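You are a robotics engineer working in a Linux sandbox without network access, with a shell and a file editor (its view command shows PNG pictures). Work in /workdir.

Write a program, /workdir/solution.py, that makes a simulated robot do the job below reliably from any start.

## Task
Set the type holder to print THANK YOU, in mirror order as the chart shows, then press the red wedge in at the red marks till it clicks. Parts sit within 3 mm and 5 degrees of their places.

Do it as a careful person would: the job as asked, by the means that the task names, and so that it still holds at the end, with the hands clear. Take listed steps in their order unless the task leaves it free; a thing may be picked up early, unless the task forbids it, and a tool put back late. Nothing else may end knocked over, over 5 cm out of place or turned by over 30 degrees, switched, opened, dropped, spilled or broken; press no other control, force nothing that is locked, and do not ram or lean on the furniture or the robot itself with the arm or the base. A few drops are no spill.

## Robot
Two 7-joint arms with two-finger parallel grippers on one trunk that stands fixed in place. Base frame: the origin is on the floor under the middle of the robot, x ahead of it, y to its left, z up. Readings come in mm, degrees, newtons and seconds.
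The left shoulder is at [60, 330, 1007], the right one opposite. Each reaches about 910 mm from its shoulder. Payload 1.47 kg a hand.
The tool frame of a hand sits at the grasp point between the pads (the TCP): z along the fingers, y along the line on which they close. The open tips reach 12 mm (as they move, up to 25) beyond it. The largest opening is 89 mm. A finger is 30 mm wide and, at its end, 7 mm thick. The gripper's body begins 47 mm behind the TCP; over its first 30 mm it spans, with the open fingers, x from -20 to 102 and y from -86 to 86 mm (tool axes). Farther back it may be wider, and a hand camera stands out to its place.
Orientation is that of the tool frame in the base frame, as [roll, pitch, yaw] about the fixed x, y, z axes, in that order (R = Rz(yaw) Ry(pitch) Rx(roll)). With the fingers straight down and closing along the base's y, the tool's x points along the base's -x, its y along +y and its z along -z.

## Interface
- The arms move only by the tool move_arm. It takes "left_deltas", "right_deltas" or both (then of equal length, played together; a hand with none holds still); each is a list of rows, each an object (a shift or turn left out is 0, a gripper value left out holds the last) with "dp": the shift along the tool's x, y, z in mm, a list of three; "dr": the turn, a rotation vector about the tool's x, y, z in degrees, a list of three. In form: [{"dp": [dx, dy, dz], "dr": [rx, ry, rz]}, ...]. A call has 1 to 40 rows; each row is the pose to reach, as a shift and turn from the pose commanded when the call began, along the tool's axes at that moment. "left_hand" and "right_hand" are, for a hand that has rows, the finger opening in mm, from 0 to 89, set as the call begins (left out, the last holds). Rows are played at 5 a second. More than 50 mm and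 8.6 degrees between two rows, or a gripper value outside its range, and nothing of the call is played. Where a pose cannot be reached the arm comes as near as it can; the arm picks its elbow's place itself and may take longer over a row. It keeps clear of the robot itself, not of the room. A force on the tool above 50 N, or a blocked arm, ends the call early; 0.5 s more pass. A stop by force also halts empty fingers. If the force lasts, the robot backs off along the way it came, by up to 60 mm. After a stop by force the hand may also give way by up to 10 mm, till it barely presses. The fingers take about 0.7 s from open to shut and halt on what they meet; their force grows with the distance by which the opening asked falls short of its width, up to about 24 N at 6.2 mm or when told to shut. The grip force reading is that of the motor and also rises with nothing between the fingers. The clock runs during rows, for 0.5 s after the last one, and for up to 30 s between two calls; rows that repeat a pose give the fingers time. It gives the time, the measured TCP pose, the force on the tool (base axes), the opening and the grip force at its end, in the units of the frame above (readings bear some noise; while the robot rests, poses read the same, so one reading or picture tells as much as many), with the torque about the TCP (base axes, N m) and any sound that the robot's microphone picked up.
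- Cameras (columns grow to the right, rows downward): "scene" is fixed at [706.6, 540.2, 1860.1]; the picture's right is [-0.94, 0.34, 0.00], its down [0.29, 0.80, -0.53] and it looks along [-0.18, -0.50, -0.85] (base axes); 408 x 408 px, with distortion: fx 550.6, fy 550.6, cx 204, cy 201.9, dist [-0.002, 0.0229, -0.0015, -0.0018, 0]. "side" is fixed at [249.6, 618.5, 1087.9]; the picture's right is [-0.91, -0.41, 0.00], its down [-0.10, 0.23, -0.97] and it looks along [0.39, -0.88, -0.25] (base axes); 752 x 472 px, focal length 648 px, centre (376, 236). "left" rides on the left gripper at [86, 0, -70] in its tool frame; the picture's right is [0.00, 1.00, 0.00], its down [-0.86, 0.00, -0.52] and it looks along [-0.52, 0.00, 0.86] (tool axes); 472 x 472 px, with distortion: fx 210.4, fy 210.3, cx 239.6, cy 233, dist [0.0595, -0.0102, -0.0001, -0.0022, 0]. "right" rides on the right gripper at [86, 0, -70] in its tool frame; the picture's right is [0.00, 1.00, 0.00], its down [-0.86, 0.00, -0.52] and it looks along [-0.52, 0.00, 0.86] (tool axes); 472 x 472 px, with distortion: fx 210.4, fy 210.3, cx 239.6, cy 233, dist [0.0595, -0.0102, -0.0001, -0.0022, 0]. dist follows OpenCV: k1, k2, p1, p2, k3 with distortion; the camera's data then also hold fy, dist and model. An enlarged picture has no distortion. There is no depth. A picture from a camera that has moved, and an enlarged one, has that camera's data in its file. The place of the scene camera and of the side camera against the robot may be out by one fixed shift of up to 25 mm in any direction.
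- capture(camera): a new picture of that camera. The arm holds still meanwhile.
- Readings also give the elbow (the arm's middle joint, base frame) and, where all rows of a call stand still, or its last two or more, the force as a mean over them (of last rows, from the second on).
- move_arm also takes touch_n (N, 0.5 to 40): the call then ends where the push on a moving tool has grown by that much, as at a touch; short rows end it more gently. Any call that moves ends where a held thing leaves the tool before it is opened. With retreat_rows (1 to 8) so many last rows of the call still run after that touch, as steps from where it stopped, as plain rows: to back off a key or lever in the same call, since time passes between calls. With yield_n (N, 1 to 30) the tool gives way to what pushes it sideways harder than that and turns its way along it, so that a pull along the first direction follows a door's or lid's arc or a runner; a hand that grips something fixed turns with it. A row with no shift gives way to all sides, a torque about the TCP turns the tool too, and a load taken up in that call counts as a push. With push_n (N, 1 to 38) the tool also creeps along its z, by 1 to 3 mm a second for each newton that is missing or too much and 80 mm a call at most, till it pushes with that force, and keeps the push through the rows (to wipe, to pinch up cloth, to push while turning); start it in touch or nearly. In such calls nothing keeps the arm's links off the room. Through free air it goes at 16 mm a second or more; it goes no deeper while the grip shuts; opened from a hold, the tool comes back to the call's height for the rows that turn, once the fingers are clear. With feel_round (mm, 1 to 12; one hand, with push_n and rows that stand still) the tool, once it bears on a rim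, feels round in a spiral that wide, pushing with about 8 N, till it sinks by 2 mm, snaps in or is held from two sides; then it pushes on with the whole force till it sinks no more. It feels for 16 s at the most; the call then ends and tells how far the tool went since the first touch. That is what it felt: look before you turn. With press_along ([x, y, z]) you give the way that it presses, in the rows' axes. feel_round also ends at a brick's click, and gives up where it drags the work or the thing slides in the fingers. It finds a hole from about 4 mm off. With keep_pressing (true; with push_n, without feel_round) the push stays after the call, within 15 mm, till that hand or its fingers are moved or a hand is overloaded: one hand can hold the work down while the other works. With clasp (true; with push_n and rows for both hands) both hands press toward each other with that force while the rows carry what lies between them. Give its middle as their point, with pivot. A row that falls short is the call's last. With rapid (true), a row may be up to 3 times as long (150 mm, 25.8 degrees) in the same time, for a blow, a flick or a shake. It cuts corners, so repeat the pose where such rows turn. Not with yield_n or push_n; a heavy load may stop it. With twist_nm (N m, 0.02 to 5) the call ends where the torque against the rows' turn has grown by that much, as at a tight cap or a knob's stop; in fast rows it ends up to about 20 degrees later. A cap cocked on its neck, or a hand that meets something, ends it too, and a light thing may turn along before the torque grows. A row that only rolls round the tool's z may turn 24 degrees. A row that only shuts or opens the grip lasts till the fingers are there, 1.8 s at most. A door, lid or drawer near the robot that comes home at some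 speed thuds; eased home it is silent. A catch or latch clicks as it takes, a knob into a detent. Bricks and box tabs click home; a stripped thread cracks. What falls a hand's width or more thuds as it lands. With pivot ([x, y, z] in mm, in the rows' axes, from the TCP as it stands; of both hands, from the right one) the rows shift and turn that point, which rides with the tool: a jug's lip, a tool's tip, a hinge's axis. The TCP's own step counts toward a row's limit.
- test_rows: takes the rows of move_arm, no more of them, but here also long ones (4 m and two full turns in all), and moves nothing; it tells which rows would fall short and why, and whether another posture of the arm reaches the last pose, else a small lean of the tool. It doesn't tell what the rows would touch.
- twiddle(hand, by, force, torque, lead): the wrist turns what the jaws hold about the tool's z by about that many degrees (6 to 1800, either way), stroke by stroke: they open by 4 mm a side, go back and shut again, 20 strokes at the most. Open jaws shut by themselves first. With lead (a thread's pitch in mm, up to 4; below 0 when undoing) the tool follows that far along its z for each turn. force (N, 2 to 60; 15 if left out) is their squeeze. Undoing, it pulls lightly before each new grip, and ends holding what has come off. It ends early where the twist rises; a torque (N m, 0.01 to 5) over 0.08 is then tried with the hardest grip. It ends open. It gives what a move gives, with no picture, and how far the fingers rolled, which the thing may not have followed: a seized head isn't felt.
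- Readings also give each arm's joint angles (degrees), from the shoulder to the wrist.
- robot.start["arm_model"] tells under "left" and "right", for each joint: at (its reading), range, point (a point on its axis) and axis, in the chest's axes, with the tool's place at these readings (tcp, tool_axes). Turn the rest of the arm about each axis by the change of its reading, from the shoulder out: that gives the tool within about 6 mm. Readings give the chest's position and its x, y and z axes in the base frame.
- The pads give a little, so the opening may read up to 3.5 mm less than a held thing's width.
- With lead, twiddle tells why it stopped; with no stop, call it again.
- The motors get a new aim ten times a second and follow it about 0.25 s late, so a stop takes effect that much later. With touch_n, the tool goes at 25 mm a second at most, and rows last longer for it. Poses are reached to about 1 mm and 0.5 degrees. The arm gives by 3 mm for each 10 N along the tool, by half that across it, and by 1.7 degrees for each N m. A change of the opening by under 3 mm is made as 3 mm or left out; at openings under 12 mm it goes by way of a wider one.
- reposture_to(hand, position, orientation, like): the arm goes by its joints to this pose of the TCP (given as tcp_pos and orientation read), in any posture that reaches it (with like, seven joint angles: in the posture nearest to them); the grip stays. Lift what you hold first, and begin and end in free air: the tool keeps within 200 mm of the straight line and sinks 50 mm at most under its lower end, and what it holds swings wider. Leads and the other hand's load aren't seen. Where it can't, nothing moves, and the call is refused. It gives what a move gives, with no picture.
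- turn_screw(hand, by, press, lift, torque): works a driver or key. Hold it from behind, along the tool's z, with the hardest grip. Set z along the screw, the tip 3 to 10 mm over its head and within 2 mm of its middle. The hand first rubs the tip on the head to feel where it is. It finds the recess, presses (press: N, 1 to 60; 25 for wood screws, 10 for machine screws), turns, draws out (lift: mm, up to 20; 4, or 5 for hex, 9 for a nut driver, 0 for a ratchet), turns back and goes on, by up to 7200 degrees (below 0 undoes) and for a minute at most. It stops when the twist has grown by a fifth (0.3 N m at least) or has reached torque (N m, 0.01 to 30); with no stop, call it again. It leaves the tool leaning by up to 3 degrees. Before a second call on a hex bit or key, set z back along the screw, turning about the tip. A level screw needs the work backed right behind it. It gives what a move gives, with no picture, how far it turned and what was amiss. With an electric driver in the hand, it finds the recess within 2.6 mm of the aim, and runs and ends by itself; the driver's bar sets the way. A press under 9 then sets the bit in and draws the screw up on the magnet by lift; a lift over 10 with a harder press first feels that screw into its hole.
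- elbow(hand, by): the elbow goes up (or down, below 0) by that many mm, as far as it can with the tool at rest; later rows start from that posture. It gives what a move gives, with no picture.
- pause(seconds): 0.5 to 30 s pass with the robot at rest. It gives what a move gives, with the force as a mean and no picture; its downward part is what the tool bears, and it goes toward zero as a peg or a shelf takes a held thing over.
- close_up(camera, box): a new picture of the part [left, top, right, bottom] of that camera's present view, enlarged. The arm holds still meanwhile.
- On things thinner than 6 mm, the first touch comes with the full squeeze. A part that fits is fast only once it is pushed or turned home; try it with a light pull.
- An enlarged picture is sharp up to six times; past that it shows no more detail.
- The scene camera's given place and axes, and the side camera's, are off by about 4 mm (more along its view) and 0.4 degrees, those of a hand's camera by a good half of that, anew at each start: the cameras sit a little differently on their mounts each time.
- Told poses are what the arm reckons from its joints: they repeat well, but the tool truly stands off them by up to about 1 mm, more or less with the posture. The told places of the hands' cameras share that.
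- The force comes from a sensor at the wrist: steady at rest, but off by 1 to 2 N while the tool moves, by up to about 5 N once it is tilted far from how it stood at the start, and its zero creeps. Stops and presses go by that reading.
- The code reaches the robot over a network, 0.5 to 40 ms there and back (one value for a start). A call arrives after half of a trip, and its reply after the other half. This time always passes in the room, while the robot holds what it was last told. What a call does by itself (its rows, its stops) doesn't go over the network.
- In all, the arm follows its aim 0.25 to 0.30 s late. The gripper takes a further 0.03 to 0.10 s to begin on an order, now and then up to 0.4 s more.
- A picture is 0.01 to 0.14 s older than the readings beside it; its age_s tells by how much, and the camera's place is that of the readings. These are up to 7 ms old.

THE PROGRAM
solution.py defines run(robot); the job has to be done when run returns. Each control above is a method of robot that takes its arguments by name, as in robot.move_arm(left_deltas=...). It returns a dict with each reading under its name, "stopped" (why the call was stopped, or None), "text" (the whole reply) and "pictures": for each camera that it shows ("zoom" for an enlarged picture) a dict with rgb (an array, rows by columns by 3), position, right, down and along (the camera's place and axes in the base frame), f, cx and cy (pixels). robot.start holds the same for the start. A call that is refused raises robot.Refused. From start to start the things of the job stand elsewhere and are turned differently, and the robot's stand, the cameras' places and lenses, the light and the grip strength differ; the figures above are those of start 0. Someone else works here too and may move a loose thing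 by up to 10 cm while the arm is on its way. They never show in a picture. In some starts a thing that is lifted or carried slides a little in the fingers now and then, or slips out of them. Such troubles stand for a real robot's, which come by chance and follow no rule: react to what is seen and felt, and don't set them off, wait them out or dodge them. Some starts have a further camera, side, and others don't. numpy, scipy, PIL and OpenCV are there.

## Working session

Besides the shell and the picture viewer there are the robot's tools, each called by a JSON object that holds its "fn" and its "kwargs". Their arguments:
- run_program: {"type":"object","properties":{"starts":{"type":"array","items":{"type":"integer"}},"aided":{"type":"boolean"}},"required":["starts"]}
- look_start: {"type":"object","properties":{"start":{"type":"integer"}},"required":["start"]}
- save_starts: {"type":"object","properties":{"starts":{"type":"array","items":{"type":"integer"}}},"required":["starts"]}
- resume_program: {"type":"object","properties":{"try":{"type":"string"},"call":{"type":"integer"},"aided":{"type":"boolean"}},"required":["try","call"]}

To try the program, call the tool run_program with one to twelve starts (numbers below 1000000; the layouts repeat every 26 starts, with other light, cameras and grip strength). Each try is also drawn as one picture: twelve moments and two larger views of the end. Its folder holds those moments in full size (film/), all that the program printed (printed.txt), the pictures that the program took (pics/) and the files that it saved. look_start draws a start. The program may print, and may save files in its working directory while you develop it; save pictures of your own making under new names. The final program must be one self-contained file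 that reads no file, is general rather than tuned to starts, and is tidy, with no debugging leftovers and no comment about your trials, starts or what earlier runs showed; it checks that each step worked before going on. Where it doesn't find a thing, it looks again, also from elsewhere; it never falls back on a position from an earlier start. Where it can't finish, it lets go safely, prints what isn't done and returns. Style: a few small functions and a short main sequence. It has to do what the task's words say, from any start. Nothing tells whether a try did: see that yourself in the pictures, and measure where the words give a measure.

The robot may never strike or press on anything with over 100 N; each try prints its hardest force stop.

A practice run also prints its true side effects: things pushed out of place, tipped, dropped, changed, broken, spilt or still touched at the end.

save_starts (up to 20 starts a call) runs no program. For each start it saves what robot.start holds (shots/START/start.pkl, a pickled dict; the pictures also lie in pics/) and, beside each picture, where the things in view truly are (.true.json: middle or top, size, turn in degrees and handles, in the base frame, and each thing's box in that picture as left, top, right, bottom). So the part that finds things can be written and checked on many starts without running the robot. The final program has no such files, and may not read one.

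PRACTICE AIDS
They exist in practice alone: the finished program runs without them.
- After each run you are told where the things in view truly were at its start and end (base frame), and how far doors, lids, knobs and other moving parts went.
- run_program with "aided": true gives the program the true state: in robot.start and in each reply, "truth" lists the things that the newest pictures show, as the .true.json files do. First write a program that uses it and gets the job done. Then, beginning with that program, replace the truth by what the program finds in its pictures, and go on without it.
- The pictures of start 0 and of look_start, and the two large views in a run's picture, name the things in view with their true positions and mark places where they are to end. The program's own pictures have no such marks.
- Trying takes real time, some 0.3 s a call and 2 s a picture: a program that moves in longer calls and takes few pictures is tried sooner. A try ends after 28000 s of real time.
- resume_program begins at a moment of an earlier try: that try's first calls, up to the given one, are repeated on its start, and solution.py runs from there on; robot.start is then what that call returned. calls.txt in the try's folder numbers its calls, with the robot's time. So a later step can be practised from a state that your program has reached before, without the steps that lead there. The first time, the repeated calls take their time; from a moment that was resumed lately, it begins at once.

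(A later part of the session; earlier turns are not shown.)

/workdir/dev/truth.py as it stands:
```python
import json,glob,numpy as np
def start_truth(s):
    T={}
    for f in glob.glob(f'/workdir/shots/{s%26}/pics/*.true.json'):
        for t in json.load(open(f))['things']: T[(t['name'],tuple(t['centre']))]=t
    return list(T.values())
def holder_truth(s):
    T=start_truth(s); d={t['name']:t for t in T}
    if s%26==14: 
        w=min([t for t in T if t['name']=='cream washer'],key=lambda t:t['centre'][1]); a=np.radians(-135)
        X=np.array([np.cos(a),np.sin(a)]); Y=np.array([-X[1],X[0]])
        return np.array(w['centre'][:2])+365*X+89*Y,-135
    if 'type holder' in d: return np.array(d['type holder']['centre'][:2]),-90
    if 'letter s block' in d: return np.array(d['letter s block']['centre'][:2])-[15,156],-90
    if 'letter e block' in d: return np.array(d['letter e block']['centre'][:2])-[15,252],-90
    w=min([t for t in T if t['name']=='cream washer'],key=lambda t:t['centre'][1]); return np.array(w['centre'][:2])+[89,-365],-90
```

```bash
cd /workdir; ls; ls src dev runs; cat dev/build.sh; wc -l src/*; cat src/a_geom.py src/b_parts.py
```

```text
dev
pics
runs
shots
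solution.py
src
start0
v
dev:
base.py
build.sh
cal1.pkl
cal1.py
e1.py
e2.py
e3.py
e4.py
e5.py
f1.py
kin.py
lib.py
m.py
mont.py
o1.py
showcal.py
summ.py
t1.py
t10.pkl
t10.py
t11.py
t12.py
t2.py
t3.py
t4.py
t5.py
t6.py
t7.py
t8.py
t9.py
truth.py
util.py
x_collect.py

runs:
003_start0
004_start0
005_start0
006_start0
007_start0
008_start1
008_start14
008_start23
008_start29
008_start4
008_start41
009_start0
010_start0
011_start117
011_start144
011_start160
011_start197
011_start224
011_start252
011_start283
011_start43
011_start58
011_start85

src:
a_geom.py
b_parts.py
c_view.py
d_arm.py
e_find.py
#!/bin/bash
cd /workdir; cat src/[a-z]_*.py "$@" > solution.py; python3 -c "import ast;ast.parse(open('solution.py').read())"; wc -l solution.py
  102 src/a_geom.py
   30 src/b_parts.py
  102 src/c_view.py
  198 src/d_arm.py
  101 src/e_find.py
  533 total
"""Set the type holder to print THANK YOU and lock the line with the red wedge.

Lengths are mm, angles degrees, poses 4x4 matrices in the base frame. A piece's frame sits at its
middle, with x along the line of type and z toward its printing face (the wedge: toward its head).
The holder's frame sits at the middle of its top, with x toward the red marks.
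"""
import functools
import itertools

import cv2
import numpy as np
from numpy.linalg import inv, norm
from scipy.spatial import ConvexHull
from scipy.spatial.transform import Rotation


class Trouble(Exception):
    """A step did not work."""


# ---------------------------------------------------------------- geometry

def frame(axes, origin):
    T = np.eye(4)
    T[:3, :3], T[:3, 3] = axes, origin
    return T


def pose(x=0, y=0, z=0, yaw=0, pitch=0, roll=0):
    return frame(Rotation.from_euler('xyz', [roll, pitch, yaw], degrees=True).as_matrix(), [x, y, z])


def apply(T, points):
    return np.asarray(points, float) @ T[:3, :3].T + T[:3, 3]


def unit(v):
    return v / (norm(v, axis=-1, keepdims=True) + 1e-9)


def turn_of(T):
    return Rotation.from_matrix(T[:3, :3]).as_rotvec(degrees=True)


def grid(*ticks):
    return np.array(list(itertools.product(*ticks)), float)


def spread(low, high, step):
    return np.linspace(low, high, int(np.ceil(norm(np.subtract(high, low)) / step)) + 1)


def skin(spans, step):
    """Points all over the surface of a box."""
    points = grid(*(spread(low, high, step) for low, high in spans))
    return points[np.isclose(points[:, :, None], spans).any((1, 2))]


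class Solid:
    """A convex body, given by its corners."""

    def __init__(self, *corners):
        self.corners = np.vstack(corners)
        self.planes = np.unique(ConvexHull(self.corners).equations.round(6), axis=0)

    def moved(self, T):
        return Solid(apply(T, self.corners))

    def heights(self, points):
        """How far the points lie outside each face."""
        return points @ self.planes[:, :3].T + self.planes[:, 3]

    def distance(self, points):
        return self.heights(points).max(-1)

    def hides(self, eye, points):
        """Whether the lines of sight to the points pass through the body."""
        first, last = self.heights(eye) + 0.05, self.heights(points) + 0.05
        crossing = first / (first - last + 1e-9)
        enters = np.where(first > last, crossing, 0).max(-1)
        leaves = np.where(first < last, crossing, 1).min(-1)
        return np.maximum(enters, 0) < np.minimum(leaves, 1)

    def edges(self):
        """Points along the edges, each with its edge's direction."""
        on_face, rows = abs(self.heights(self.corners)) < 0.01, []
        for a, b in itertools.combinations(on_face.T, 2):
            if (a & b).sum() == 2:
                start, end = self.corners[a & b]
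                rows += [(point, unit(end - start)) for point in spread(start, end, 1.5)[1:-1]]
        return np.array(rows)


def box(*spans):
    return Solid(grid(*spans))


def outline(solids, eye):
    """The edge points of a group of solids that can be seen from the eye."""
    edges = np.vstack([solid.edges for solid in solids])
    return edges[~np.any([solid.hides(eye, edges[:, 0]) for solid in solids], axis=0)]


# ---------------------------------------------------------------- the parts

HOLDER_TOP = 773
BOARD_TOP, TABLE_TOP, CHANNEL_FLOOR = -24, -33, -11
BOARD = box((-280, 280), (-75, 165), (TABLE_TOP, BOARD_TOP))
HOLDER = box((-104, 104), (-21, 21), (BOARD_TOP, 0))
HOLDER_WALLS = [box((-104, 104), (-21, 21), (BOARD_TOP, CHANNEL_FLOOR)),
                *(box((-104, 104), span, (BOARD_TOP, 0)) for span in ((-21, -11.4), (11.4, 21))),
                *(box(span, (-21, 21), (BOARD_TOP, 0)) for span in ((-104, -94), (94, 104)))]
RED_MARKS = [box((82, 102), (side * 13.7, side * 20.7), (-1, 0.1)) for side in (-1, 1)]
CHART = Solid(grid((-125, 125), (80, 160), [BOARD_TOP]), grid((-125, 125), [160], [58]))
DOWNWARD = pose(roll=180)


class Shape:
    """A kind of loose piece: its size, and its solids, of which the last is the brightly coloured one."""

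    def __init__(self, size, *solids):
        self.size, self.solids = np.array(size), solids
        self.hull = Solid(*(solid.corners for solid in solids))
        self.points = np.vstack([self.hull.corners, self.hull.edges[::2, 0]])

    def outline(self, eye):
        return outline(self.solids, eye)


BLOCK = Shape((16, 22, 27), box((-7.8, 7.8), (-10.85, 10.85), (-13.4, 10.4)), box((-7, 7), (-10, 10), (10.2, 13.5)))
WEDGE = Shape((12, 22, 24), Solid(grid((-6, 6), (-11, 11), (-5, 11.6)), grid((-3.5, 3.5), (-10, 10), [-12])))
```

```bash
cd /workdir; cat src/c_view.py src/d_arm.py
```

```text
# ---------------------------------------------------------------- pictures

class View:
    """An enlarged picture, in log colours, with its camera's pose."""

    def __init__(self, picture, correction=np.eye(4)):
        self.colours = np.log(cv2.GaussianBlur(picture['rgb'].astype(np.float32), (0, 0), 0.8) + 6)
        self.axes = np.array([picture['right'], picture['down'], picture['along']]) @ correction[:3, :3].T
        self.eye = apply(correction, picture['position'])
        self.focal, self.centre = picture['f'], np.array([picture['cx'], picture['cy']])

    def pixels(self, points):
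        local = (points - self.eye) @ self.axes.T
        return self.centre + self.focal * local[..., :2] / np.maximum(local[..., 2:], 1e-3)

    def scale(self, point):
        """Pixels to the millimetre at a point."""
        return self.focal / ((point - self.eye) @ self.axes[2])

    def shows(self, points):
        pixels = self.pixels(points)
        return ((pixels > 2) & (pixels < self.colours.shape[0] - 3)).all(-1)

    def on_level(self, pixel, height):
        ray = np.append((pixel - self.centre) / self.focal, 1) @ self.axes
        return self.eye + ray * (height - self.eye[2]) / ray[2]

    def sample(self, points):
        """The colours at a table of points."""
        return cv2.remap(self.colours, self.pixels(points).astype(np.float32), None, cv2.INTER_LINEAR,
                         borderMode=cv2.BORDER_REPLICATE)

    def flatten(self, T, xs, ys):
        """The picture as it would lie on the xy plane of the frame T."""
        return self.sample(apply(T, np.dstack(np.broadcast_arrays(xs[None, :], ys[:, None], 0))))


def warmth(colours):
    return colours[..., 0] - colours[..., 2]


def redness(colours):
    """Below zero for wood, near zero for grey and for the printing pads, far above for red."""
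    return colours[..., 0] - 2 * colours[..., 1] + colours[..., 2]


def edge_steps(view, edges, T, reach):
    """For edge points at pose T: their places, the way across the edge, and the colour steps along that way."""
    points, along = apply(T, edges[:, 0]), edges[:, 1] @ T[:3, :3].T
    across = unit(np.cross(points - view.eye, along))
    offsets = np.linspace(-reach, reach, 21)
    probes = points[:, None] + offsets[:, None] * across[:, None]
    half = max(0.3, reach / 6) * across[:, None]
    steps = sum(view.sample(probes + half + slide * along[:, None]) - view.sample(probes - half + slide * along[:, None])
                for slide in (-0.5, 0, 0.5))
    return points, across, offsets, norm(steps, axis=-1) / 3 * view.shows(points)[:, None]


def fit_edges(views, edges_from, T, freedoms, reaches=(2, 1.2, 0.8, 0.6)):
    """Pull a model onto the edges in the views. Returns its pose and the share of its edges that were found.

    edges_from(eye) gives the model's visible edge points; the rows of freedoms are the motions
    (shift, turn) that it may make.
    """
    for reach in reaches:
        rows, gaps, weights = [], [], []
        for view in views:
            points, across, offsets, steps = edge_steps(view, edges_from(apply(inv(T), view.eye)), T, reach)
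            peaks = (steps / (steps.max(1, keepdims=True) + 1e-6) * np.exp(-0.5 * (offsets / reach) ** 2)) ** 12
            rows.append(np.hstack([across, np.cross(points - T[:3, 3], across)]) @ freedoms.T)
            gaps.append(peaks @ offsets / (peaks.sum(1) + 1e-12))
            weights.append(np.minimum(np.ptp(steps, axis=1) / 0.12, 1))
        rows, gaps, weights = np.vstack(rows), np.hstack(gaps), np.hstack(weights)
        motion = np.zeros(len(freedoms))
        for scale in (1, 0.7, 0.5):
            trust = weights / (1 + ((gaps - rows @ motion) / (scale * reach)) ** 2) ** 2
            motion = np.linalg.solve((rows.T * trust) @ rows + 0.05 * np.eye(len(motion)), (rows.T * trust) @ gaps)
        shift, turn = np.split(motion @ freedoms, 2)
        T = frame(Rotation.from_rotvec(turn).as_matrix() @ T[:3, :3], T[:3, 3] + shift)
    return T, trust.mean()


GOOD_FIT = 0.6
SHIFTS, SLIDING, LEVEL, FREE = np.eye(6)[:3], np.eye(6)[[0, 1, 5]], np.eye(6)[[0, 1, 2, 5]], np.eye(6)


def match_holder(view, guess, reach, step, yaws):
    """Search a picture for the holder's colours: grey on wood, with two red marks. Returns a score and a pose."""
    xs, ys = np.arange(-124, 125, step), np.arange(-44, 45, step)
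    plan = np.dstack(np.broadcast_arrays(xs[None, :], ys[:, None], -0.5))
    model = np.where((HOLDER.distance(plan) < 0)[..., None], (0.2, 0), (1, -0.3))
    model[np.any([mark.distance(plan) < 0 for mark in RED_MARKS], axis=0)] = (1.2, 1.2)
    found = []
    for yaw in yaws:
        T = guess @ pose(yaw=yaw)
        colours = view.flatten(T, np.arange(-124 - reach, 125 + reach, step), np.arange(-44 - reach, 45 + reach, step))
        tones = np.dstack([warmth(colours), redness(colours)]).clip(-0.5, 1.2)
        _, score, _, place = cv2.minMaxLoc(cv2.matchTemplate(tones, model.astype(np.float32), cv2.TM_CCOEFF_NORMED))
        found.append((score, T @ pose(*(np.array(place) * step - reach))))
    return max(found, key=lambda pair: pair[0])


# ---------------------------------------------------------------- the arms

CAMERA = pose(86, 0, -70) @ frame([[0, -0.856, -0.517], [1, 0, 0], [0, -0.517, 0.856]], 0)
HAND_BODY = np.vstack([skin(spans, 12) for spans in (
    ((-26, 26), (-51, 51), (-75, -46)), ((-37, 37), (-51, 51), (-150, -75)), ((-56, -32), (-16, 16), (-122, -83)),
    ((75, 104), (-13, 13), (-100, -68)), ((104, 110), (-13, 13), (-92, -80)), ((37, 75), (-6, 6), (-125, -100)))])


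def tip_length(opening):
    return np.interp(opening, (0, 22, 32, 45, 60, 89), (24.3, 25, 24.8, 23.3, 21.3, 12))


@functools.cache
def finger_points(opening):
    inner, tip = opening / 2, tip_length(opening)
    finger = np.vstack([skin(((-15, 15), (inner, inner + 7.4), (tip - 44, tip)), 4),
                        skin(((-8.5, 8.5), (inner + 7, inner + 13), (tip - 44, tip - 10)), 5),
                        skin(((-13, 13), (inner, inner + 30), (tip - 60, tip - 44)), 8),
                        skin(((-13, 13), (inner + 30, inner + 52), (tip - 85, tip - 58)), 8)])
    return np.vstack([finger, finger * (1, -1, 1)])


def gap(points, solids):
    return np.min([solid.distance(points) for solid in solids], axis=0)


def hand_gap(T, opening, solids):
    """The room left round the hand; its body is given 6 mm more than the fingers."""
    return min(gap(apply(T, finger_points(opening)), solids).min(), gap(apply(T, HAND_BODY), solids).min() - 6)


class Arm:
    """One arm with its gripper and its camera."""

    def __init__(self, robot, side, scene):
        self.robot, self.side, self.scene = robot, side, scene
        model = robot.start['arm_model'][side]
        chest = frame(np.transpose(robot.start['chest axes']), robot.start['chest position'])
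        self.stance, self.limits = np.array(model['at']), np.array(model['range'])
        self.pivots, self.axes = apply(chest, model['point']), unit(np.array(model['axis']) @ chest[:3, :3].T)
        self.stance_tool = chest @ frame(np.transpose(model['tool_axes']), model['tcp'])
        self.rest = pose(*self.pivots[0] + (330, 50, 20), yaw=90) @ DOWNWARD
        self.mount_error = np.eye(4)
        self.read(robot.start)
        self.aim = self.tool

    def read(self, reply):
        angles = Rotation.from_euler('xyz', reply[f'{self.side}_orientation'], degrees=True)
        self.tool = frame(angles.as_matrix(), reply[f'{self.side}_tcp_pos'])
        self.joints = np.array(reply[f'{self.side}_joint angles'])
        self.opening = reply[f'{self.side}_grip_width']
        self.force = np.array(reply[f'{self.side}_contact_force'])
        return reply

    def chain(self, joints):
        """For rows of joint angles: the tool poses, and each joint's point and axis."""
        T, pivots, axes = np.tile(np.eye(4), (len(joints), 1, 1)), [], []
        for pivot, axis, angles in zip(self.pivots, self.axes, (joints - self.stance).T):
            pivots.append(T[:, :3, :3] @ pivot + T[:, :3, 3])
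            axes.append(T[:, :3, :3] @ axis)
            step = np.tile(np.eye(4), (len(joints), 1, 1))
            step[:, :3, :3] = Rotation.from_rotvec(np.outer(angles, axis), degrees=True).as_matrix()
            step[:, :3, 3] = pivot - step[:, :3, :3] @ pivot
            T = T @ step
        return T @ self.stance_tool, np.stack(pivots, 1), np.stack(axes, 1)

    def solve(self, T, swings=(0, 20, -20, 40, -40)):
        """The joint angles that reach T, for several swings of the elbow."""
        offset = T[:3, 3] - 150 * T[:3, 2] - self.pivots[0]
        bearing = np.degrees(np.arctan2(offset[1], offset[0])) * self.axes[0, 2]
        joints, moving = np.array([[bearing, 10, swing, 100, 0, 60, 0] for swing in swings], float), [0, 1, 3, 4, 5, 6]
        for _ in range(30):
            tools, pivots, axes = self.chain(joints)
            turns = Rotation.from_matrix(T[:3, :3] @ tools[:, :3, :3].transpose(0, 2, 1)).as_rotvec()
            error = np.hstack([(T[:3, 3] - tools[:, :3, 3]) / 300, turns])
            reached = norm(error, axis=1) < 1e-3
            if reached.all():
                break
            J = np.dstack([np.cross(axes, tools[:, None, :3, 3] - pivots) / 300, axes])[:, moving]
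            step = np.linalg.solve(J @ J.transpose(0, 2, 1) + 2e-3 * np.eye(6), J @ error[..., None])[..., 0]
            joints[:, moving] += np.degrees(step / np.maximum(1, abs(step).max(1, keepdims=True) / 0.5))
        joints = (joints + 180) % 360 - 180
        in_range = ((joints > self.limits[:, 0] + 6) & (joints < self.limits[:, 1] - 6)).all(1)
        return joints[reached & in_range & (joints[:, 3] > 40) & (abs(joints[:, 5]) > 10)]

    def limb_gap(self, joints):
        """For rows of joint angles: the room left round elbow, forearm and wrist, taken as a string of balls."""
        tools, pivots, axes = self.chain(joints)
        outward = np.sign(self.pivots[0, 1]) * axes
        elbow, wrist, flange = pivots[:, 3], pivots[:, 5], tools[:, :3, 3] - 160 * tools[:, :3, 2]
        balls = [(elbow, 62), (elbow + 75 * outward[:, 3], 62), (wrist, 48), (wrist + 62 * outward[:, 5], 47),
                 (flange, 50), (flange - 50 * tools[:, :3, 2], 44), (flange - 95 * tools[:, :3, 2], 46),
                 (0.3 * elbow + 0.7 * wrist + 55 * outward[:, 5], 52), (0.6 * elbow + 0.4 * wrist, 75)]
        return np.min([gap(centres, self.scene.fixtures) - radius for centres, radius in balls], axis=0)

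    def posture(self, T):
        """Joint angles that reach T with the arm clear of the room, or None."""
        joints = self.solve(T)
        if len(joints):
            room = self.limb_gap(joints)
            if room.max() > 5:
                return joints[np.argmax(np.minimum(room, 30))]
        return None

    def is_free(self, joints, solids, load):
        """Whether a sweep through these postures keeps arm, hand and load clear, or takes them no closer."""
        carried = np.vstack([finger_points(round(self.opening)), HAND_BODY, load])
        swept = np.array([apply(T, carried) for T in self.chain(joints)[0]])
        rooms = self.limb_gap(joints) + 3, gap(swept, solids).min(1)
        return all(room.min() > min(5, room[0] - 1) for room in rooms)

    def route(self, goal, load):
        """Postures that lead to the goal in free sweeps of the joints: directly, or over raised points."""
        last, solids = self.posture(goal), self.scene.solids()
        if last is None:
            raise Trouble('a pose is out of reach')

        def raised(T):
            inward = unit((self.rest - T)[:3, 3] * (1, 1, 0))
            return [pose(z=45) @ T, pose(*40 * inward + (0, 0, 110)) @ T, pose(*130 * inward + (0, 0, 130)) @ T]

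        @functools.cache
        def stop(index):
            return self.joints if index < 0 else last if index == len(vias) else self.posture(vias[index])

        @functools.cache
        def free(a, b):
            return stop(b) is not None and self.is_free(spread(stop(a), stop(b), 3), solids, load)

        vias = [self.aim, *raised(self.aim), self.rest, *raised(goal)[::-1]]
        for count in range(5):
            for chosen in itertools.combinations(range(len(vias)), count):
                stops = (-1, *chosen, len(vias))
                if all(free(a, b) for a, b in itertools.pairwise(stops)):
                    return [stop(index) for index in stops]
        raise Trouble('there is no free way to a pose')

    def travel(self, goal, load=np.zeros((0, 3))):
        """Go to a pose through free air; with a load, in short and therefore slow stages."""
        stages = []
        for a, b in itertools.pairwise(self.route(goal, load)):
            length = norm(np.diff(self.chain(spread(a, b, 10))[0][:, :3, 3], axis=0), axis=1).sum()
            stages += list(np.linspace(a, b, 2 + int(length / (120 if len(load) else 300)))[1:])
        for joints, T in zip(stages, [*self.chain(np.array(stages))[0][:-1], goal]):
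            try:
                reply = self.read(self.robot.reposture_to(
                    hand=self.side, position=T[:3, 3].tolist(), like=joints.tolist(),
                    orientation=Rotation.from_matrix(T[:3, :3]).as_euler('xyz', degrees=True).tolist()))
            except self.robot.Refused as refusal:
                raise Trouble(f'a move was refused: {refusal}') from None
            self.aim = self.tool if reply['stopped'] else T
            if reply['stopped']:
                raise Trouble(reply['stopped'])

    def glide(self, goal, step=20, opening=None, hold=2, **options):
        """Move in a straight line, step mm to a row, then hold still for some rows."""
        change = inv(self.aim) @ goal
        shift, turn = change[:3, 3], turn_of(change)
        count = min(38, max(1, int(np.ceil(max(norm(shift) / step, norm(turn) / 6)))))
        rows = [{'dp': (shift * share).tolist(), 'dr': (turn * share).tolist()}
                for share in np.minimum(np.arange(1, count + hold + 1) / count, 1)]
        if opening is not None:
            options[f'{self.side}_hand'] = float(opening)
        reply = self.read(self.robot.move_arm(**{f'{self.side}_deltas': rows}, **options))
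        self.aim = self.tool if reply['stopped'] else goal
        return reply

    def grip(self, opening):
        self.glide(self.aim, opening=opening, hold=4)

    def picture(self, left, top, size):
        picture = self.robot.close_up(camera=self.side, box=[left, top, left + size, top + size])['pictures']['zoom']
        return View(picture, self.tool @ self.mount_error @ inv(self.tool))

    def close_up(self, point, radius):
        """An enlarged picture of the ball round a point."""
        lens = self.robot.start['pictures'][self.side]
        local = apply(inv(self.tool @ self.mount_error @ CAMERA), point)
        slant = local[:2] / local[2]
        middle = (lens['cx'], lens['cy']) + lens['f'] * slant * (1 + lens['dist'][0] * slant @ slant)
        size = int(np.clip(2 * radius * lens['f'] * norm(local) / local[2] ** 2, 78, 472))
        return self.picture(*np.clip(middle - size / 2, 0, 472 - size).astype(int).tolist(), size)

    def calibrate(self):
        """Find the camera's true place on its mount from the edges of the fingertips."""
        self.grip(60)
        inner = self.opening / 2
        marks = [(point * (1, side, 1), way) for side in (-1, 1) for start, end, way in (
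            ((15, inner + 7.4, 4), (15, inner + 7.4, 16), (0, 0, 1)),
            ((15, inner + 3, 18.9), (15, inner + 6.5, 18.9), (0, 1, 0))) for point in np.linspace(start, end, 12)]
        self.mount_error = np.eye(4)
        view = self.close_up(apply(self.tool, (15, 0, 12)), 40)
        freedoms = np.vstack([SHIFTS, np.append((0, 0, 0), view.axes[2])])
        seen, share = fit_edges([view], lambda eye: np.array(marks), self.tool, freedoms, (5, 4, 3, 1.5, 0.8, 0.6))
        self.mount_error = inv(seen) @ self.tool
        return share > 0.7 and norm(self.mount_error[:3, 3]) < 9
```

```bash
cd /workdir; cat src/e_find.py dev/x_collect.py dev/lib.py
```

```text
# ---------------------------------------------------------------- finding pieces

RESTING = [pose(yaw=yaw, pitch=pitch, roll=roll) for pitch, roll, turn in (
    (0, 0, 180), (0, 180, 180), (90, 0, 360), (0, 90, 360)) for yaw in range(0, turn, 10)]
LEANING = [pose(yaw=yaw) @ pose(**{axis: angle}) for axis in ('pitch', 'roll') for angle in (25, 67, 113)
           for yaw in range(0, 360, 12)]
TUMBLING = np.eye(6)[[0, 1, 3, 4, 5]]


def coloured_patches(view, shape, lead):
    """Outlines of the patches in the colour of the wedge, or of the pads; these are pinker than wood by the lead."""
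    colours = cv2.GaussianBlur(view.colours, (0, 0), 0.9)
    orange = colours[..., 0] - colours[..., 1]
    pink = orange - 0.7 * (colours[..., 1] - colours[..., 2])
    wood = np.median(pink[orange >= min(0.17, orange.max())]).clip(-0.09, 0.02)
    mask = (pink > 0.4) & (orange > 0.55) if shape is WEDGE else (pink > wood + lead) & (pink < 0.4) & (orange > 0.27)
    return cv2.findContours(mask.astype(np.uint8), cv2.RETR_EXTERNAL, cv2.CHAIN_APPROX_NONE)[0]


def patch_at(view, shape, place, lead):
    """A mask, at half the picture's size, of the most likely coloured patch near a place."""
    scale, mask = view.scale(place), np.zeros(view.colours.shape[:2], np.uint8)

    def merit(patch):
        distance = -min(0, cv2.pointPolygonTest(patch, view.pixels(place).tolist(), True)) / scale
        return min(cv2.contourArea(patch) / scale ** 2, 60) * np.exp(-(distance / 16) ** 2)

    best = max(coloured_patches(view, shape, lead), key=merit, default=None)
    if best is not None and merit(best) > 3:
        cv2.drawContours(mask, [best], 0, 1, -1)
    return mask[::2, ::2].copy()


def middle_of(mask):
    moments = cv2.moments(mask)
    return np.array([moments['m10'], moments['m01']]) / (moments['m00'] + 1e-9)


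def paint(view, shape, T):
    """Where a piece at the pose T would show its bright colour, at half the picture's size."""
    mask, eye = np.zeros(np.array(view.colours.shape[:2]) // 2, np.uint8), apply(inv(T), view.eye)
    for solid in sorted(shape.solids, key=lambda solid: (solid is shape.solids[-1]) == (eye[2] > 10)):
        corners = cv2.convexHull(np.round(8 * view.pixels(apply(T, solid.corners))).astype(np.int32))
        cv2.fillConvexPoly(mask, corners, int(solid is shape.solids[-1]), shift=4)
    return mask


def overlap(a, b):
    return cv2.countNonZero(a & b) / (cv2.countNonZero(a | b) + 1)


def settle(shape, T, eye, holder):
    """Slide a pose along the line of sight until the piece rests on the lowest level that has room for it."""
    sight = T[:3, 3] - eye
    for level in (TABLE_TOP, BOARD_TOP, CHANNEL_FLOOR, 0):
        drop = holder[2, 3] + level - apply(T, shape.hull.corners)[:, 2].min()
        rested = pose(*sight * drop / sight[2]) @ T
        if gap(apply(inv(holder) @ rested, shape.points), [BOARD, *HOLDER_WALLS]).min() > -2.5:
            break
    return rested


def squared(T):
    """The pose turned so that the piece's most nearly vertical axis is vertical."""
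    axis = np.argmax(abs(T[2, :3]))
    up = T[:3, axis] * np.sign(T[2, axis])
    return frame(Rotation.align_vectors([(0, 0, 1)], [up])[0].as_matrix() @ T[:3, :3], T[:3, 3])


def fit_to_patch(view, shape, patch, holder, turns, freedoms, guesses):
    """Try the turns on a coloured patch and refine the best on the edges. Returns a score from 0 to 1 and a pose."""
    spot = 2 * middle_of(patch)

    def placed(T):
        T = pose(*view.on_level(spot, holder[2, 3] - 15)) @ T
        for _ in range(2):
            shift = view.on_level(spot, T[2, 3]) - view.on_level(2 * middle_of(paint(view, shape, T)), T[2, 3])
            T = settle(shape, pose(*shift) @ T, view.eye, holder)
        return overlap(paint(view, shape, T), patch), T

    def refined(T, reaches):
        T, share = fit_edges([view], shape.outline, T, freedoms, reaches)
        return share * (0.6 + 0.4 * overlap(paint(view, shape, T), patch)), settle(shape, T, view.eye, holder)

    fits = [*((1, T) for T in guesses), *map(placed, turns)]
    for count, reaches in ((24, (2.5, 1.3)), (4, (1.5, 1)), (2, (1, 0.7))):
        fits = [refined(T, reaches) for _, T in sorted(fits, key=lambda fit: -fit[0])[:count]]
    return max(fits, key=lambda fit: fit[0])


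def fit_piece(view, shape, place, holder, guesses=()):
    """The score and the pose of the piece that a view shows near a place."""
    best = 0, pose(*place)
    for lead, turns, freedoms in ((0.14, RESTING, SLIDING), (0.09, RESTING, SLIDING), (0.14, LEANING, TUMBLING)):
        patch = patch_at(view, shape, place, lead)
        if best[0] < GOOD_FIT and patch.any():
            fit = fit_to_patch(view, shape, patch, holder, turns, freedoms, guesses)
            best = fit if fit[0] > best[0] + 0.04 else best
    return best

import pickle
class Scene:
    def __init__(s):
        s.fixtures=[box((380,1000),(-900,900),(0,840))]; s.pieces=[]
    def solids(s): return s.fixtures
    def furnish(s,H,right=366,back=259):
        s.holder=H
        s.fixtures=[x.moved(H) for x in (BOARD,HOLDER,CHART,box((-900,right),(-150,back),(-100,TABLE_TOP)),box((right+8,900),(-900,900),(-800,900)),box((-900,900),(back+8,900),(-800,900)))]
def run(robot):
    np.set_printoptions(precision=2,suppress=True,linewidth=150)
    scene=Scene(); log=[]
    cu=robot.close_up
    def rec(**k):
        r=cu(**k); log.append(dict(tag=tag,side=k['camera'],box=k['box'],pic=r['pictures']['zoom'],truth=r.get('truth'),tool=None if k['camera']=='scene' else arms[k['camera']].tool,lens=None if k['camera']=='scene' else arms[k['camera']].mount_error)); return r
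    robot.close_up=rec
    arms={h:Arm(robot,h,scene) for h in ('right','left')}
    tag='scene'
    sc,H=match_holder(View(robot.close_up(camera='scene',box=[0,0,408,408])['pictures']['zoom']),pose(600,-200,773),500,4,range(0,360,5))
    scene.furnish(H,340,240)
    tag='cal'
    for a in arms.values():
        a.travel(a.rest); ok=a.calibrate(); print(a.side,ok,a.mount_error[:3,3],turn_of(a.mount_error))
    R=arms['right']; tag='over'
    R.travel(H@pose(0,-50,170,yaw=90)@DOWNWARD); R.glide(R.aim)
    sc,H=match_holder(R.close_up(H[:3,3],170),H,44,2,np.arange(-5,5.1,1)); pass
    tag='ends'; views=[]
    for x,yaw in ((60,0),(-60,180),(0,90)):
        R.travel(H@pose(x,-20*(yaw==90),90,yaw=yaw)@DOWNWARD); R.glide(R.aim)
        for e in (-90,90):
            if e*x>=0: views.append(R.close_up(apply(H,(e,0,0)),35))
    def top(eye):
        e=outline([HOLDER]+RED_MARKS,eye); return e[e[:,0,2]>-0.01]
    H,sh=fit_edges(views,top,H,LEVEL,(3,2,1.2,.8,.6)); pass
    scene.furnish(H)
    todo=[(200,70,0),(190,0,90),(260,-110,180),(150,-150,180),(0,-150,180),(20,70,0),(-170,-150,180),(-190,-60,90),(-220,40,0),(-170,70,90)]
    for a in arms.values():
        a.grip(0)
        for st in list(todo):
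            T=H@pose(st[0],st[1],190,yaw=st[2])@DOWNWARD
            if a.posture(T) is None: continue
            try: a.travel(T)
            except Trouble as e: print(st,e); continue
            todo.remove(st); a.glide(a.aim); tag='tile'
            tiles=[a.picture(0,0,250),a.picture(222,0,250)]
            tr={(t['name'],tuple(t['centre'])) for l in log[-2:] for t in (l['truth'] or [])}
            tag='close'
            for n,c in tr:
                if ('block' in n or 'wedge' in n) and any(v.shows(np.array(c)) for v in tiles) and norm((c-tiles[0].eye)[:2])<260:
                    a.close_up(np.array(c),30); log[-1]['name']=(n,c)
        a.travel(a.rest)
    print(todo)
    for l in log: l['pic']['rgb']=cv2.imencode('.png',l['pic']['rgb'])[1]
    pickle.dump(dict(log=log,H=H),open('data.pkl','wb'))
import sys,time,glob,pickle,json; sys.path.insert(0,'/workdir/dev')
from truth import *
exec(''.join(open(f).read() for f in sorted(glob.glob('/workdir/src/[a-z]_*.py'))))
np.set_printoptions(precision=2,suppress=True,linewidth=170)
def load(run):
    D=pickle.load(open(glob.glob(f'/workdir/runs/{run}')[-1]+'/data.pkl','rb'))
    for l in D['log']: l['pic']['rgb']=cv2.imdecode(l['pic']['rgb'],1)
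    return D
def view_of(l):
    v=View(l['pic'],np.eye(4) if l['tool'] is None else l['tool']@l['lens']@inv(l['tool'])); v.rgb=l['pic']['rgb']; return v
def draw(v,pts,col=(0,255,0),im=None,r=1):
    im=v.rgb.copy() if im is None else im
    for u in v.pixels(pts):
        if abs(u).max()<5000: cv2.circle(im,tuple(np.round(u*16).astype(int).tolist()),int(r*16),col,-1,cv2.LINE_AA,4)
    return im
def label(im,t,y=14,s=0.45):
    cv2.putText(im,str(t),(2,y),0,s,(0,0,0),3); cv2.putText(im,str(t),(2,y),0,s,(255,255,255),1); return im
def sheet(ims,cols,size=None,out='/workdir/v/a.png',texts=None):
    if size: ims=[cv2.resize(i,(size,size*i.shape[0]//i.shape[1]),interpolation=cv2.INTER_AREA) for i in ims]
    if texts: ims=[label(i.copy(),t,12,0.38) for i,t in zip(ims,texts)]
    ims=list(ims)
    while len(ims)%cols: ims.append(ims[0]*0)
    cv2.imwrite(out,np.vstack([np.hstack(ims[i:i+cols]) for i in range(0,len(ims),cols)])[...,::-1])
def true_holder(s):
    H,A=holder_truth(s) if s%26!=17 else (np.array([681,-105]),-90)
    if s%26==14: H=np.array([443,-520])
    return pose(*H,773,yaw=A)
STARTS=(58,85,117,144,160,197,224,252,283)
def true_pose(s,name,c):
    t=min([t for t in start_truth(s) if t['name']==name],key=lambda t:norm(np.subtract(t['centre'],c)))
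    return t,pose(*t['centre'][:2],t['foot_top_z'][0]+13.5,yaw=t['yaw'])
def things(D):
    return {(t['name'],tuple(t['centre'])):t for l in D['log'] for t in (l['truth'] or []) if 'block' in t['name'] or 'wedge' in t['name']}
def true_pose(D,key):
    t=things(D)[key]
    return t,pose(*t['centre'][:2],t['foot_top_z'][0]+13.5,yaw=t['yaw'])
```

View /workdir/start0/pics/000_scene.png

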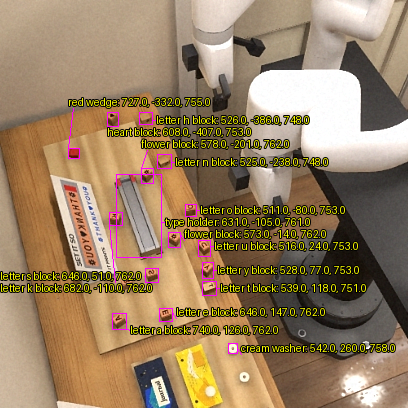

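View /workdir/start0/pics/000_right.png

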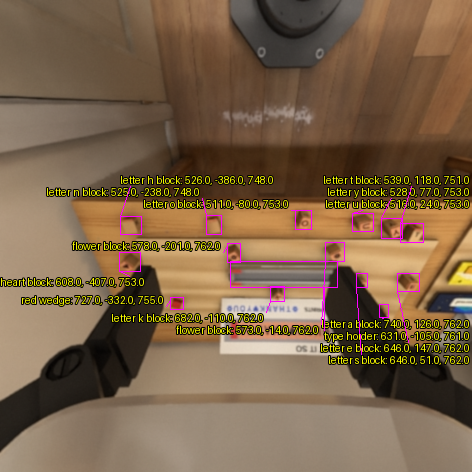

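```bash
cd /workdir; cat dev/truth.py; head -c 6000 v/summ.txt; ls v
```

```text
import json,glob,numpy as np
def start_truth(s):
    T={}
    for f in glob.glob(f'/workdir/shots/{s%26}/pics/*.true.json'):
        for t in json.load(open(f))['things']: T[(t['name'],tuple(t['centre']))]=t
    return list(T.values())
def holder_truth(s):
    T=start_truth(s); d={t['name']:t for t in T}
    if s%26==14: 
        w=min([t for t in T if t['name']=='cream washer'],key=lambda t:t['centre'][1]); a=np.radians(-135)
        X=np.array([np.cos(a),np.sin(a)]); Y=np.array([-X[1],X[0]])
        return np.array(w['centre'][:2])+365*X+89*Y,-135
    if 'type holder' in d: return np.array(d['type holder']['centre'][:2]),-90
    if 'letter s block' in d: return np.array(d['letter s block']['centre'][:2])-[15,156],-90
    if 'letter e block' in d: return np.array(d['letter e block']['centre'][:2])-[15,252],-90
    w=min([t for t in T if t['name']=='cream washer'],key=lambda t:t['centre'][1]); return np.array(w['centre'][:2])+[89,-365],-90
== start 0 ['scene', 'right', 'left', 'side'] [449.2, 111.3, 1043.3] [422.2, -188.5, 1012.9] [0.0, 0.2, 1007.2] [180.0, 0.0, 180.0]
    cream washer [542.0, 260.0, 758.0] [19.0, 19.0, 3.0] -90.0 0 [757.0, 760.0] 
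    flower block [573.0, -14.0, 762.0] [16.0, 22.0, 27.0] -145.0 0 [749.0, 776.0] 
    flower block [578.0, -201.0, 762.0] [16.0, 22.0, 27.0] -60.0 0 [749.0, 776.0] 
    heart block [608.0, -407.0, 753.0] [16.0, 22.0, 27.0] 126.0 0 [740.0, 767.0] 
    letter a block [740.0, 126.0, 762.0] [16.0, 22.0, 27.0] -72.0 0 [749.0, 776.0] 
    letter e block [646.0, 147.0, 762.0] [16.0, 22.0, 27.0] -90.0 0 [749.0, 776.0] 
    letter h block [526.0, -386.0, 748.0] [16.0, 22.0, 27.0] 4.0 90 [740.0, 756.0] 
    letter k block [682.0, -110.0, 762.0] [16.0, 22.0, 27.0] -119.0 0 [749.0, 776.0] 
    letter n block [525.0, -238.0, 748.0] [16.0, 22.0, 27.0] -54.0 90 [740.0, 756.0] 
    letter o block [511.0, -80.0, 753.0] [16.0, 22.0, 27.0] -102.0 0 [740.0, 767.0] 
    letter s block [646.0, 51.0, 762.0] [16.0, 22.0, 27.0] -90.0 0 [749.0, 776.0] 
    letter t block [539.0, 118.0, 751.0] [16.0, 22.0, 27.0] 89.0 90 [740.0, 762.0] 
    letter u block [516.0, 24.0, 753.0] [16.0, 22.0, 27.0] 15.0 0 [740.0, 767.0] 
    letter y block [528.0, 77.0, 753.0] [16.0, 22.0, 27.0] -62.0 0 [740.0, 767.0] 
    red wedge [727.0, -332.0, 755.0] [12.0, 22.0, 24.0] -24.0 90 [749.0, 761.0] 
    type holder [631.0, -105.0, 761.0] [208.0, 44.0, 24.0] -90.0 0 [749.0, 773.0] 
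== start 1 ['scene', 'right', 'left', 'side'] [390.6, 28.4, 1086.6] [443.7, -357.9, 1005.6] [0.0, -0.0, 1006.9] [-179.9, 0.0, 179.8]
    cream washer [592.0, 210.0, 758.0] [19.0, 19.0, 3.0] -90.0 0 [757.0, 760.0] 
    flower block [723.0, -408.0, 762.0] [16.0, 22.0, 27.0] -177.0 0 [749.0, 776.0] 
    flower block [753.0, -361.0, 762.0] [16.0, 22.0, 27.0] -141.0 0 [749.0, 776.0] 
    heart block [730.0, -265.0, 762.0] [16.0, 22.0, 27.0] -43.0 0 [749.0, 776.0] 
    letter a block [629.0, -73.0, 762.0] [16.0, 22.0, 27.0] 26.0 0 [749.0, 776.0] 
    letter h block [593.0, -492.0, 753.0] [16.0, 22.0, 27.0] -105.0 0 [740.0, 767.0] 
    letter k block [728.0, -60.0, 762.0] [16.0, 22.0, 27.0] 106.0 0 [749.0, 776.0] 
    letter n block [630.0, -109.0, 762.0] [16.0, 22.0, 27.0] 92.0 0 [749.0, 776.0] 
    letter o block [798.0, -428.0, 762.0] [16.0, 22.0, 27.0] 168.0 0 [749.0, 776.0] 
    letter s block [696.0, 1.0, 762.0] [16.0, 22.0, 27.0] -90.0 0 [749.0, 776.0] 
    letter t block [583.0, -160.0, 753.0] [16.0, 22.0, 27.0] 7.0 0 [740.0, 767.0] 
    letter u block [568.0, -42.0, 753.0] [16.0, 22.0, 27.0] 12.0 0 [740.0, 767.0] 
    letter y block [571.0, 55.0, 753.0] [16.0, 22.0, 27.0] -87.0 0 [740.0, 767.0] 
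    red wedge [546.0, -300.0, 746.0] [12.0, 22.0, 24.0] 146.0 90 [740.0, 752.0] 
    type board [726.0, -155.0, 747.0] [560.0, 240.0, 15.0] -90.0 0 [740.0, 755.0] 
    type holder [681.0, -155.0, 761.0] [208.0, 44.0, 24.0] -90.0 0 [749.0, 773.0] 
== start 2 ['scene', 'right', 'left', 'side'] [483.0, 84.7, 1047.3] [396.0, -239.4, 1069.9] [0.0, 0.2, 1006.9] [180.0, 0.0, -180.0]
    cream washer [542.0, 260.0, 758.0] [19.0, 19.0, 3.0] -90.0 0 [757.0, 760.0] 
    flower block [574.0, -166.0, 762.0] [16.0, 22.0, 27.0] 102.0 0 [749.0, 776.0] 
    flower block [739.0, -308.0, 762.0] [16.0, 22.0, 27.0] -8.0 0 [749.0, 776.0] 
    heart block [614.0, -270.0, 762.0] [16.0, 22.0, 27.0] -167.0 0 [749.0, 776.0] 
    letter a block [525.0, 100.0, 753.0] [16.0, 22.0, 27.0] 100.0 0 [740.0, 767.0] 
    letter e block [646.0, 147.0, 762.0] [16.0, 22.0, 27.0] -90.0 0 [749.0, 776.0] 
    letter h block [528.0, -177.0, 753.0] [16.0, 22.0, 27.0] 8.0 0 [740.0, 767.0] 
    letter k block [526.0, 12.0, 751.0] [16.0, 22.0, 27.0] -81.0 90 [740.0, 762.0] 
    letter n block [766.0, -426.0, 753.0] [16.0, 22.0, 27.0] -10.0 0 [740.0, 767.0] 
    letter o block [674.0, -276.0, 762.0] [16.0, 22.0, 27.0] 59.0 0 [749.0, 776.0] 
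    letter r block [701.0, 51.0, 762.0] [16.0, 22.0, 27.0] -90.0 0 [749.0, 776.0] 
    letter s block [646.0, 51.0, 762.0] [16.0, 22.0, 27.0] -90.0 0 [749.0, 776.0] 
    letter t block [521.0, -72.0, 753.0] [16.0, 22.0, 27.0] -111.0 0 [740.0, 767.0] 
    letter u block [683.0, 124.0, 762.0] [16.0, 22.0, 27.0] -161.0 0 [749.0, 776.0] 
    letter y block [661.0, 87.0, 762.0] [16.0, 22.0, 27.0] 92.0 0 [749.0, 776.0] 
    red wedge [681.0, -161.0, 755.0] [12.0, 22.0, 24.0] -19.0 90 [749.0, 761.0] 
== start 3 ['scene', 'right', 'left', 'side'] [456.4, 74.6, 1025.3] [453.4, -452.5, 1005.7] [-0.0, 0.0, 1007.1] [-180.0, 0.0, 180.0]
    cream washer [542.0, 210.0, 758.0] [19.0, 19.0, 3.0] -90.0 0 [757.0, 760.0] 
    cream washer [542.0, 270.0, 758.0] [19.0, 19.0, 3.0] -90.0 0 [757.0, 760.0] 
    flower block [641.0, -487.0, 753.0] [16.0, 22.0, 27.0] -166.0 0 [740.0, 767.0] 
    flower block [699.0, -424.0, 762.0] [16.0, 22.0, 27.0] 12.0 0 [749.0, 776.0] 
    heart block [533.0, -307.0, 748.0] [16.0, 22.0, 27.0] -70.0 90 [740.0, 756.0] 
    letter a block [687.0, 81.0, 762.0] [16.0, 22.0, 27.0] -112.0 0 [749.0, 776.0] 
    letter e block [646.0, 97.0, 762.0] [16.0, 22.0, 27.0] -90.0 0 [749.0, 776.0] 
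    letter h block [770.0, -365.0, 762.0] [16.0, 22.0, 27.0] -105.0 0 [749.0, 776.0] 
    letter k block [537.0, -161.0, 753.0] [16.0, 22.0, 27.0] -98.0 0 [740.0, 767.0] 
    letter n block [526.0, -425.0, 753.0] [16.0, 22.0, 27.0] 103.0 0 [740.0, 767.0] 
    letter o block [576.0, -104.0, 762.0] [16.0, 22.0, 27.0] -35.0 0 [749.0, 776.0] 
    letter s block [646.0, 1.0, 762.0] [16.0, 22.0, 27.0] -90.0 0 [749.0, 776.0] 
    letter t block [559.0, 20.0, 762.0] [16.0, 22.0, 27.0] -159.0 0 [749.0, 776.0] 
    letter u block [525.0, 109.0, 753.0] [16.0, 22.0, 27.0] -138.0 0 [740.0, 767.0] 
    letter y block [777.0, 3.0, 762.0] [16.0, 22.0, 27.0] -105.0 0 [749.0, 776.0] 
    red wedge [580.0, -249.0, 755.0] [12.0, 22.0, 24.0] -176.0 90 [749.0, 761.0] 
== start 4 ['scene', 'right', 'left', 'side'] [448.8, 110.7, 1004.9] [387.9, -252.5, 1089.1] [-0.1, -0.2, 1006.9] [-180.0, 0.0, 179.9]
   a.png
b.png
scene0.png
scene1.png
scene2.png
summ.txt
```

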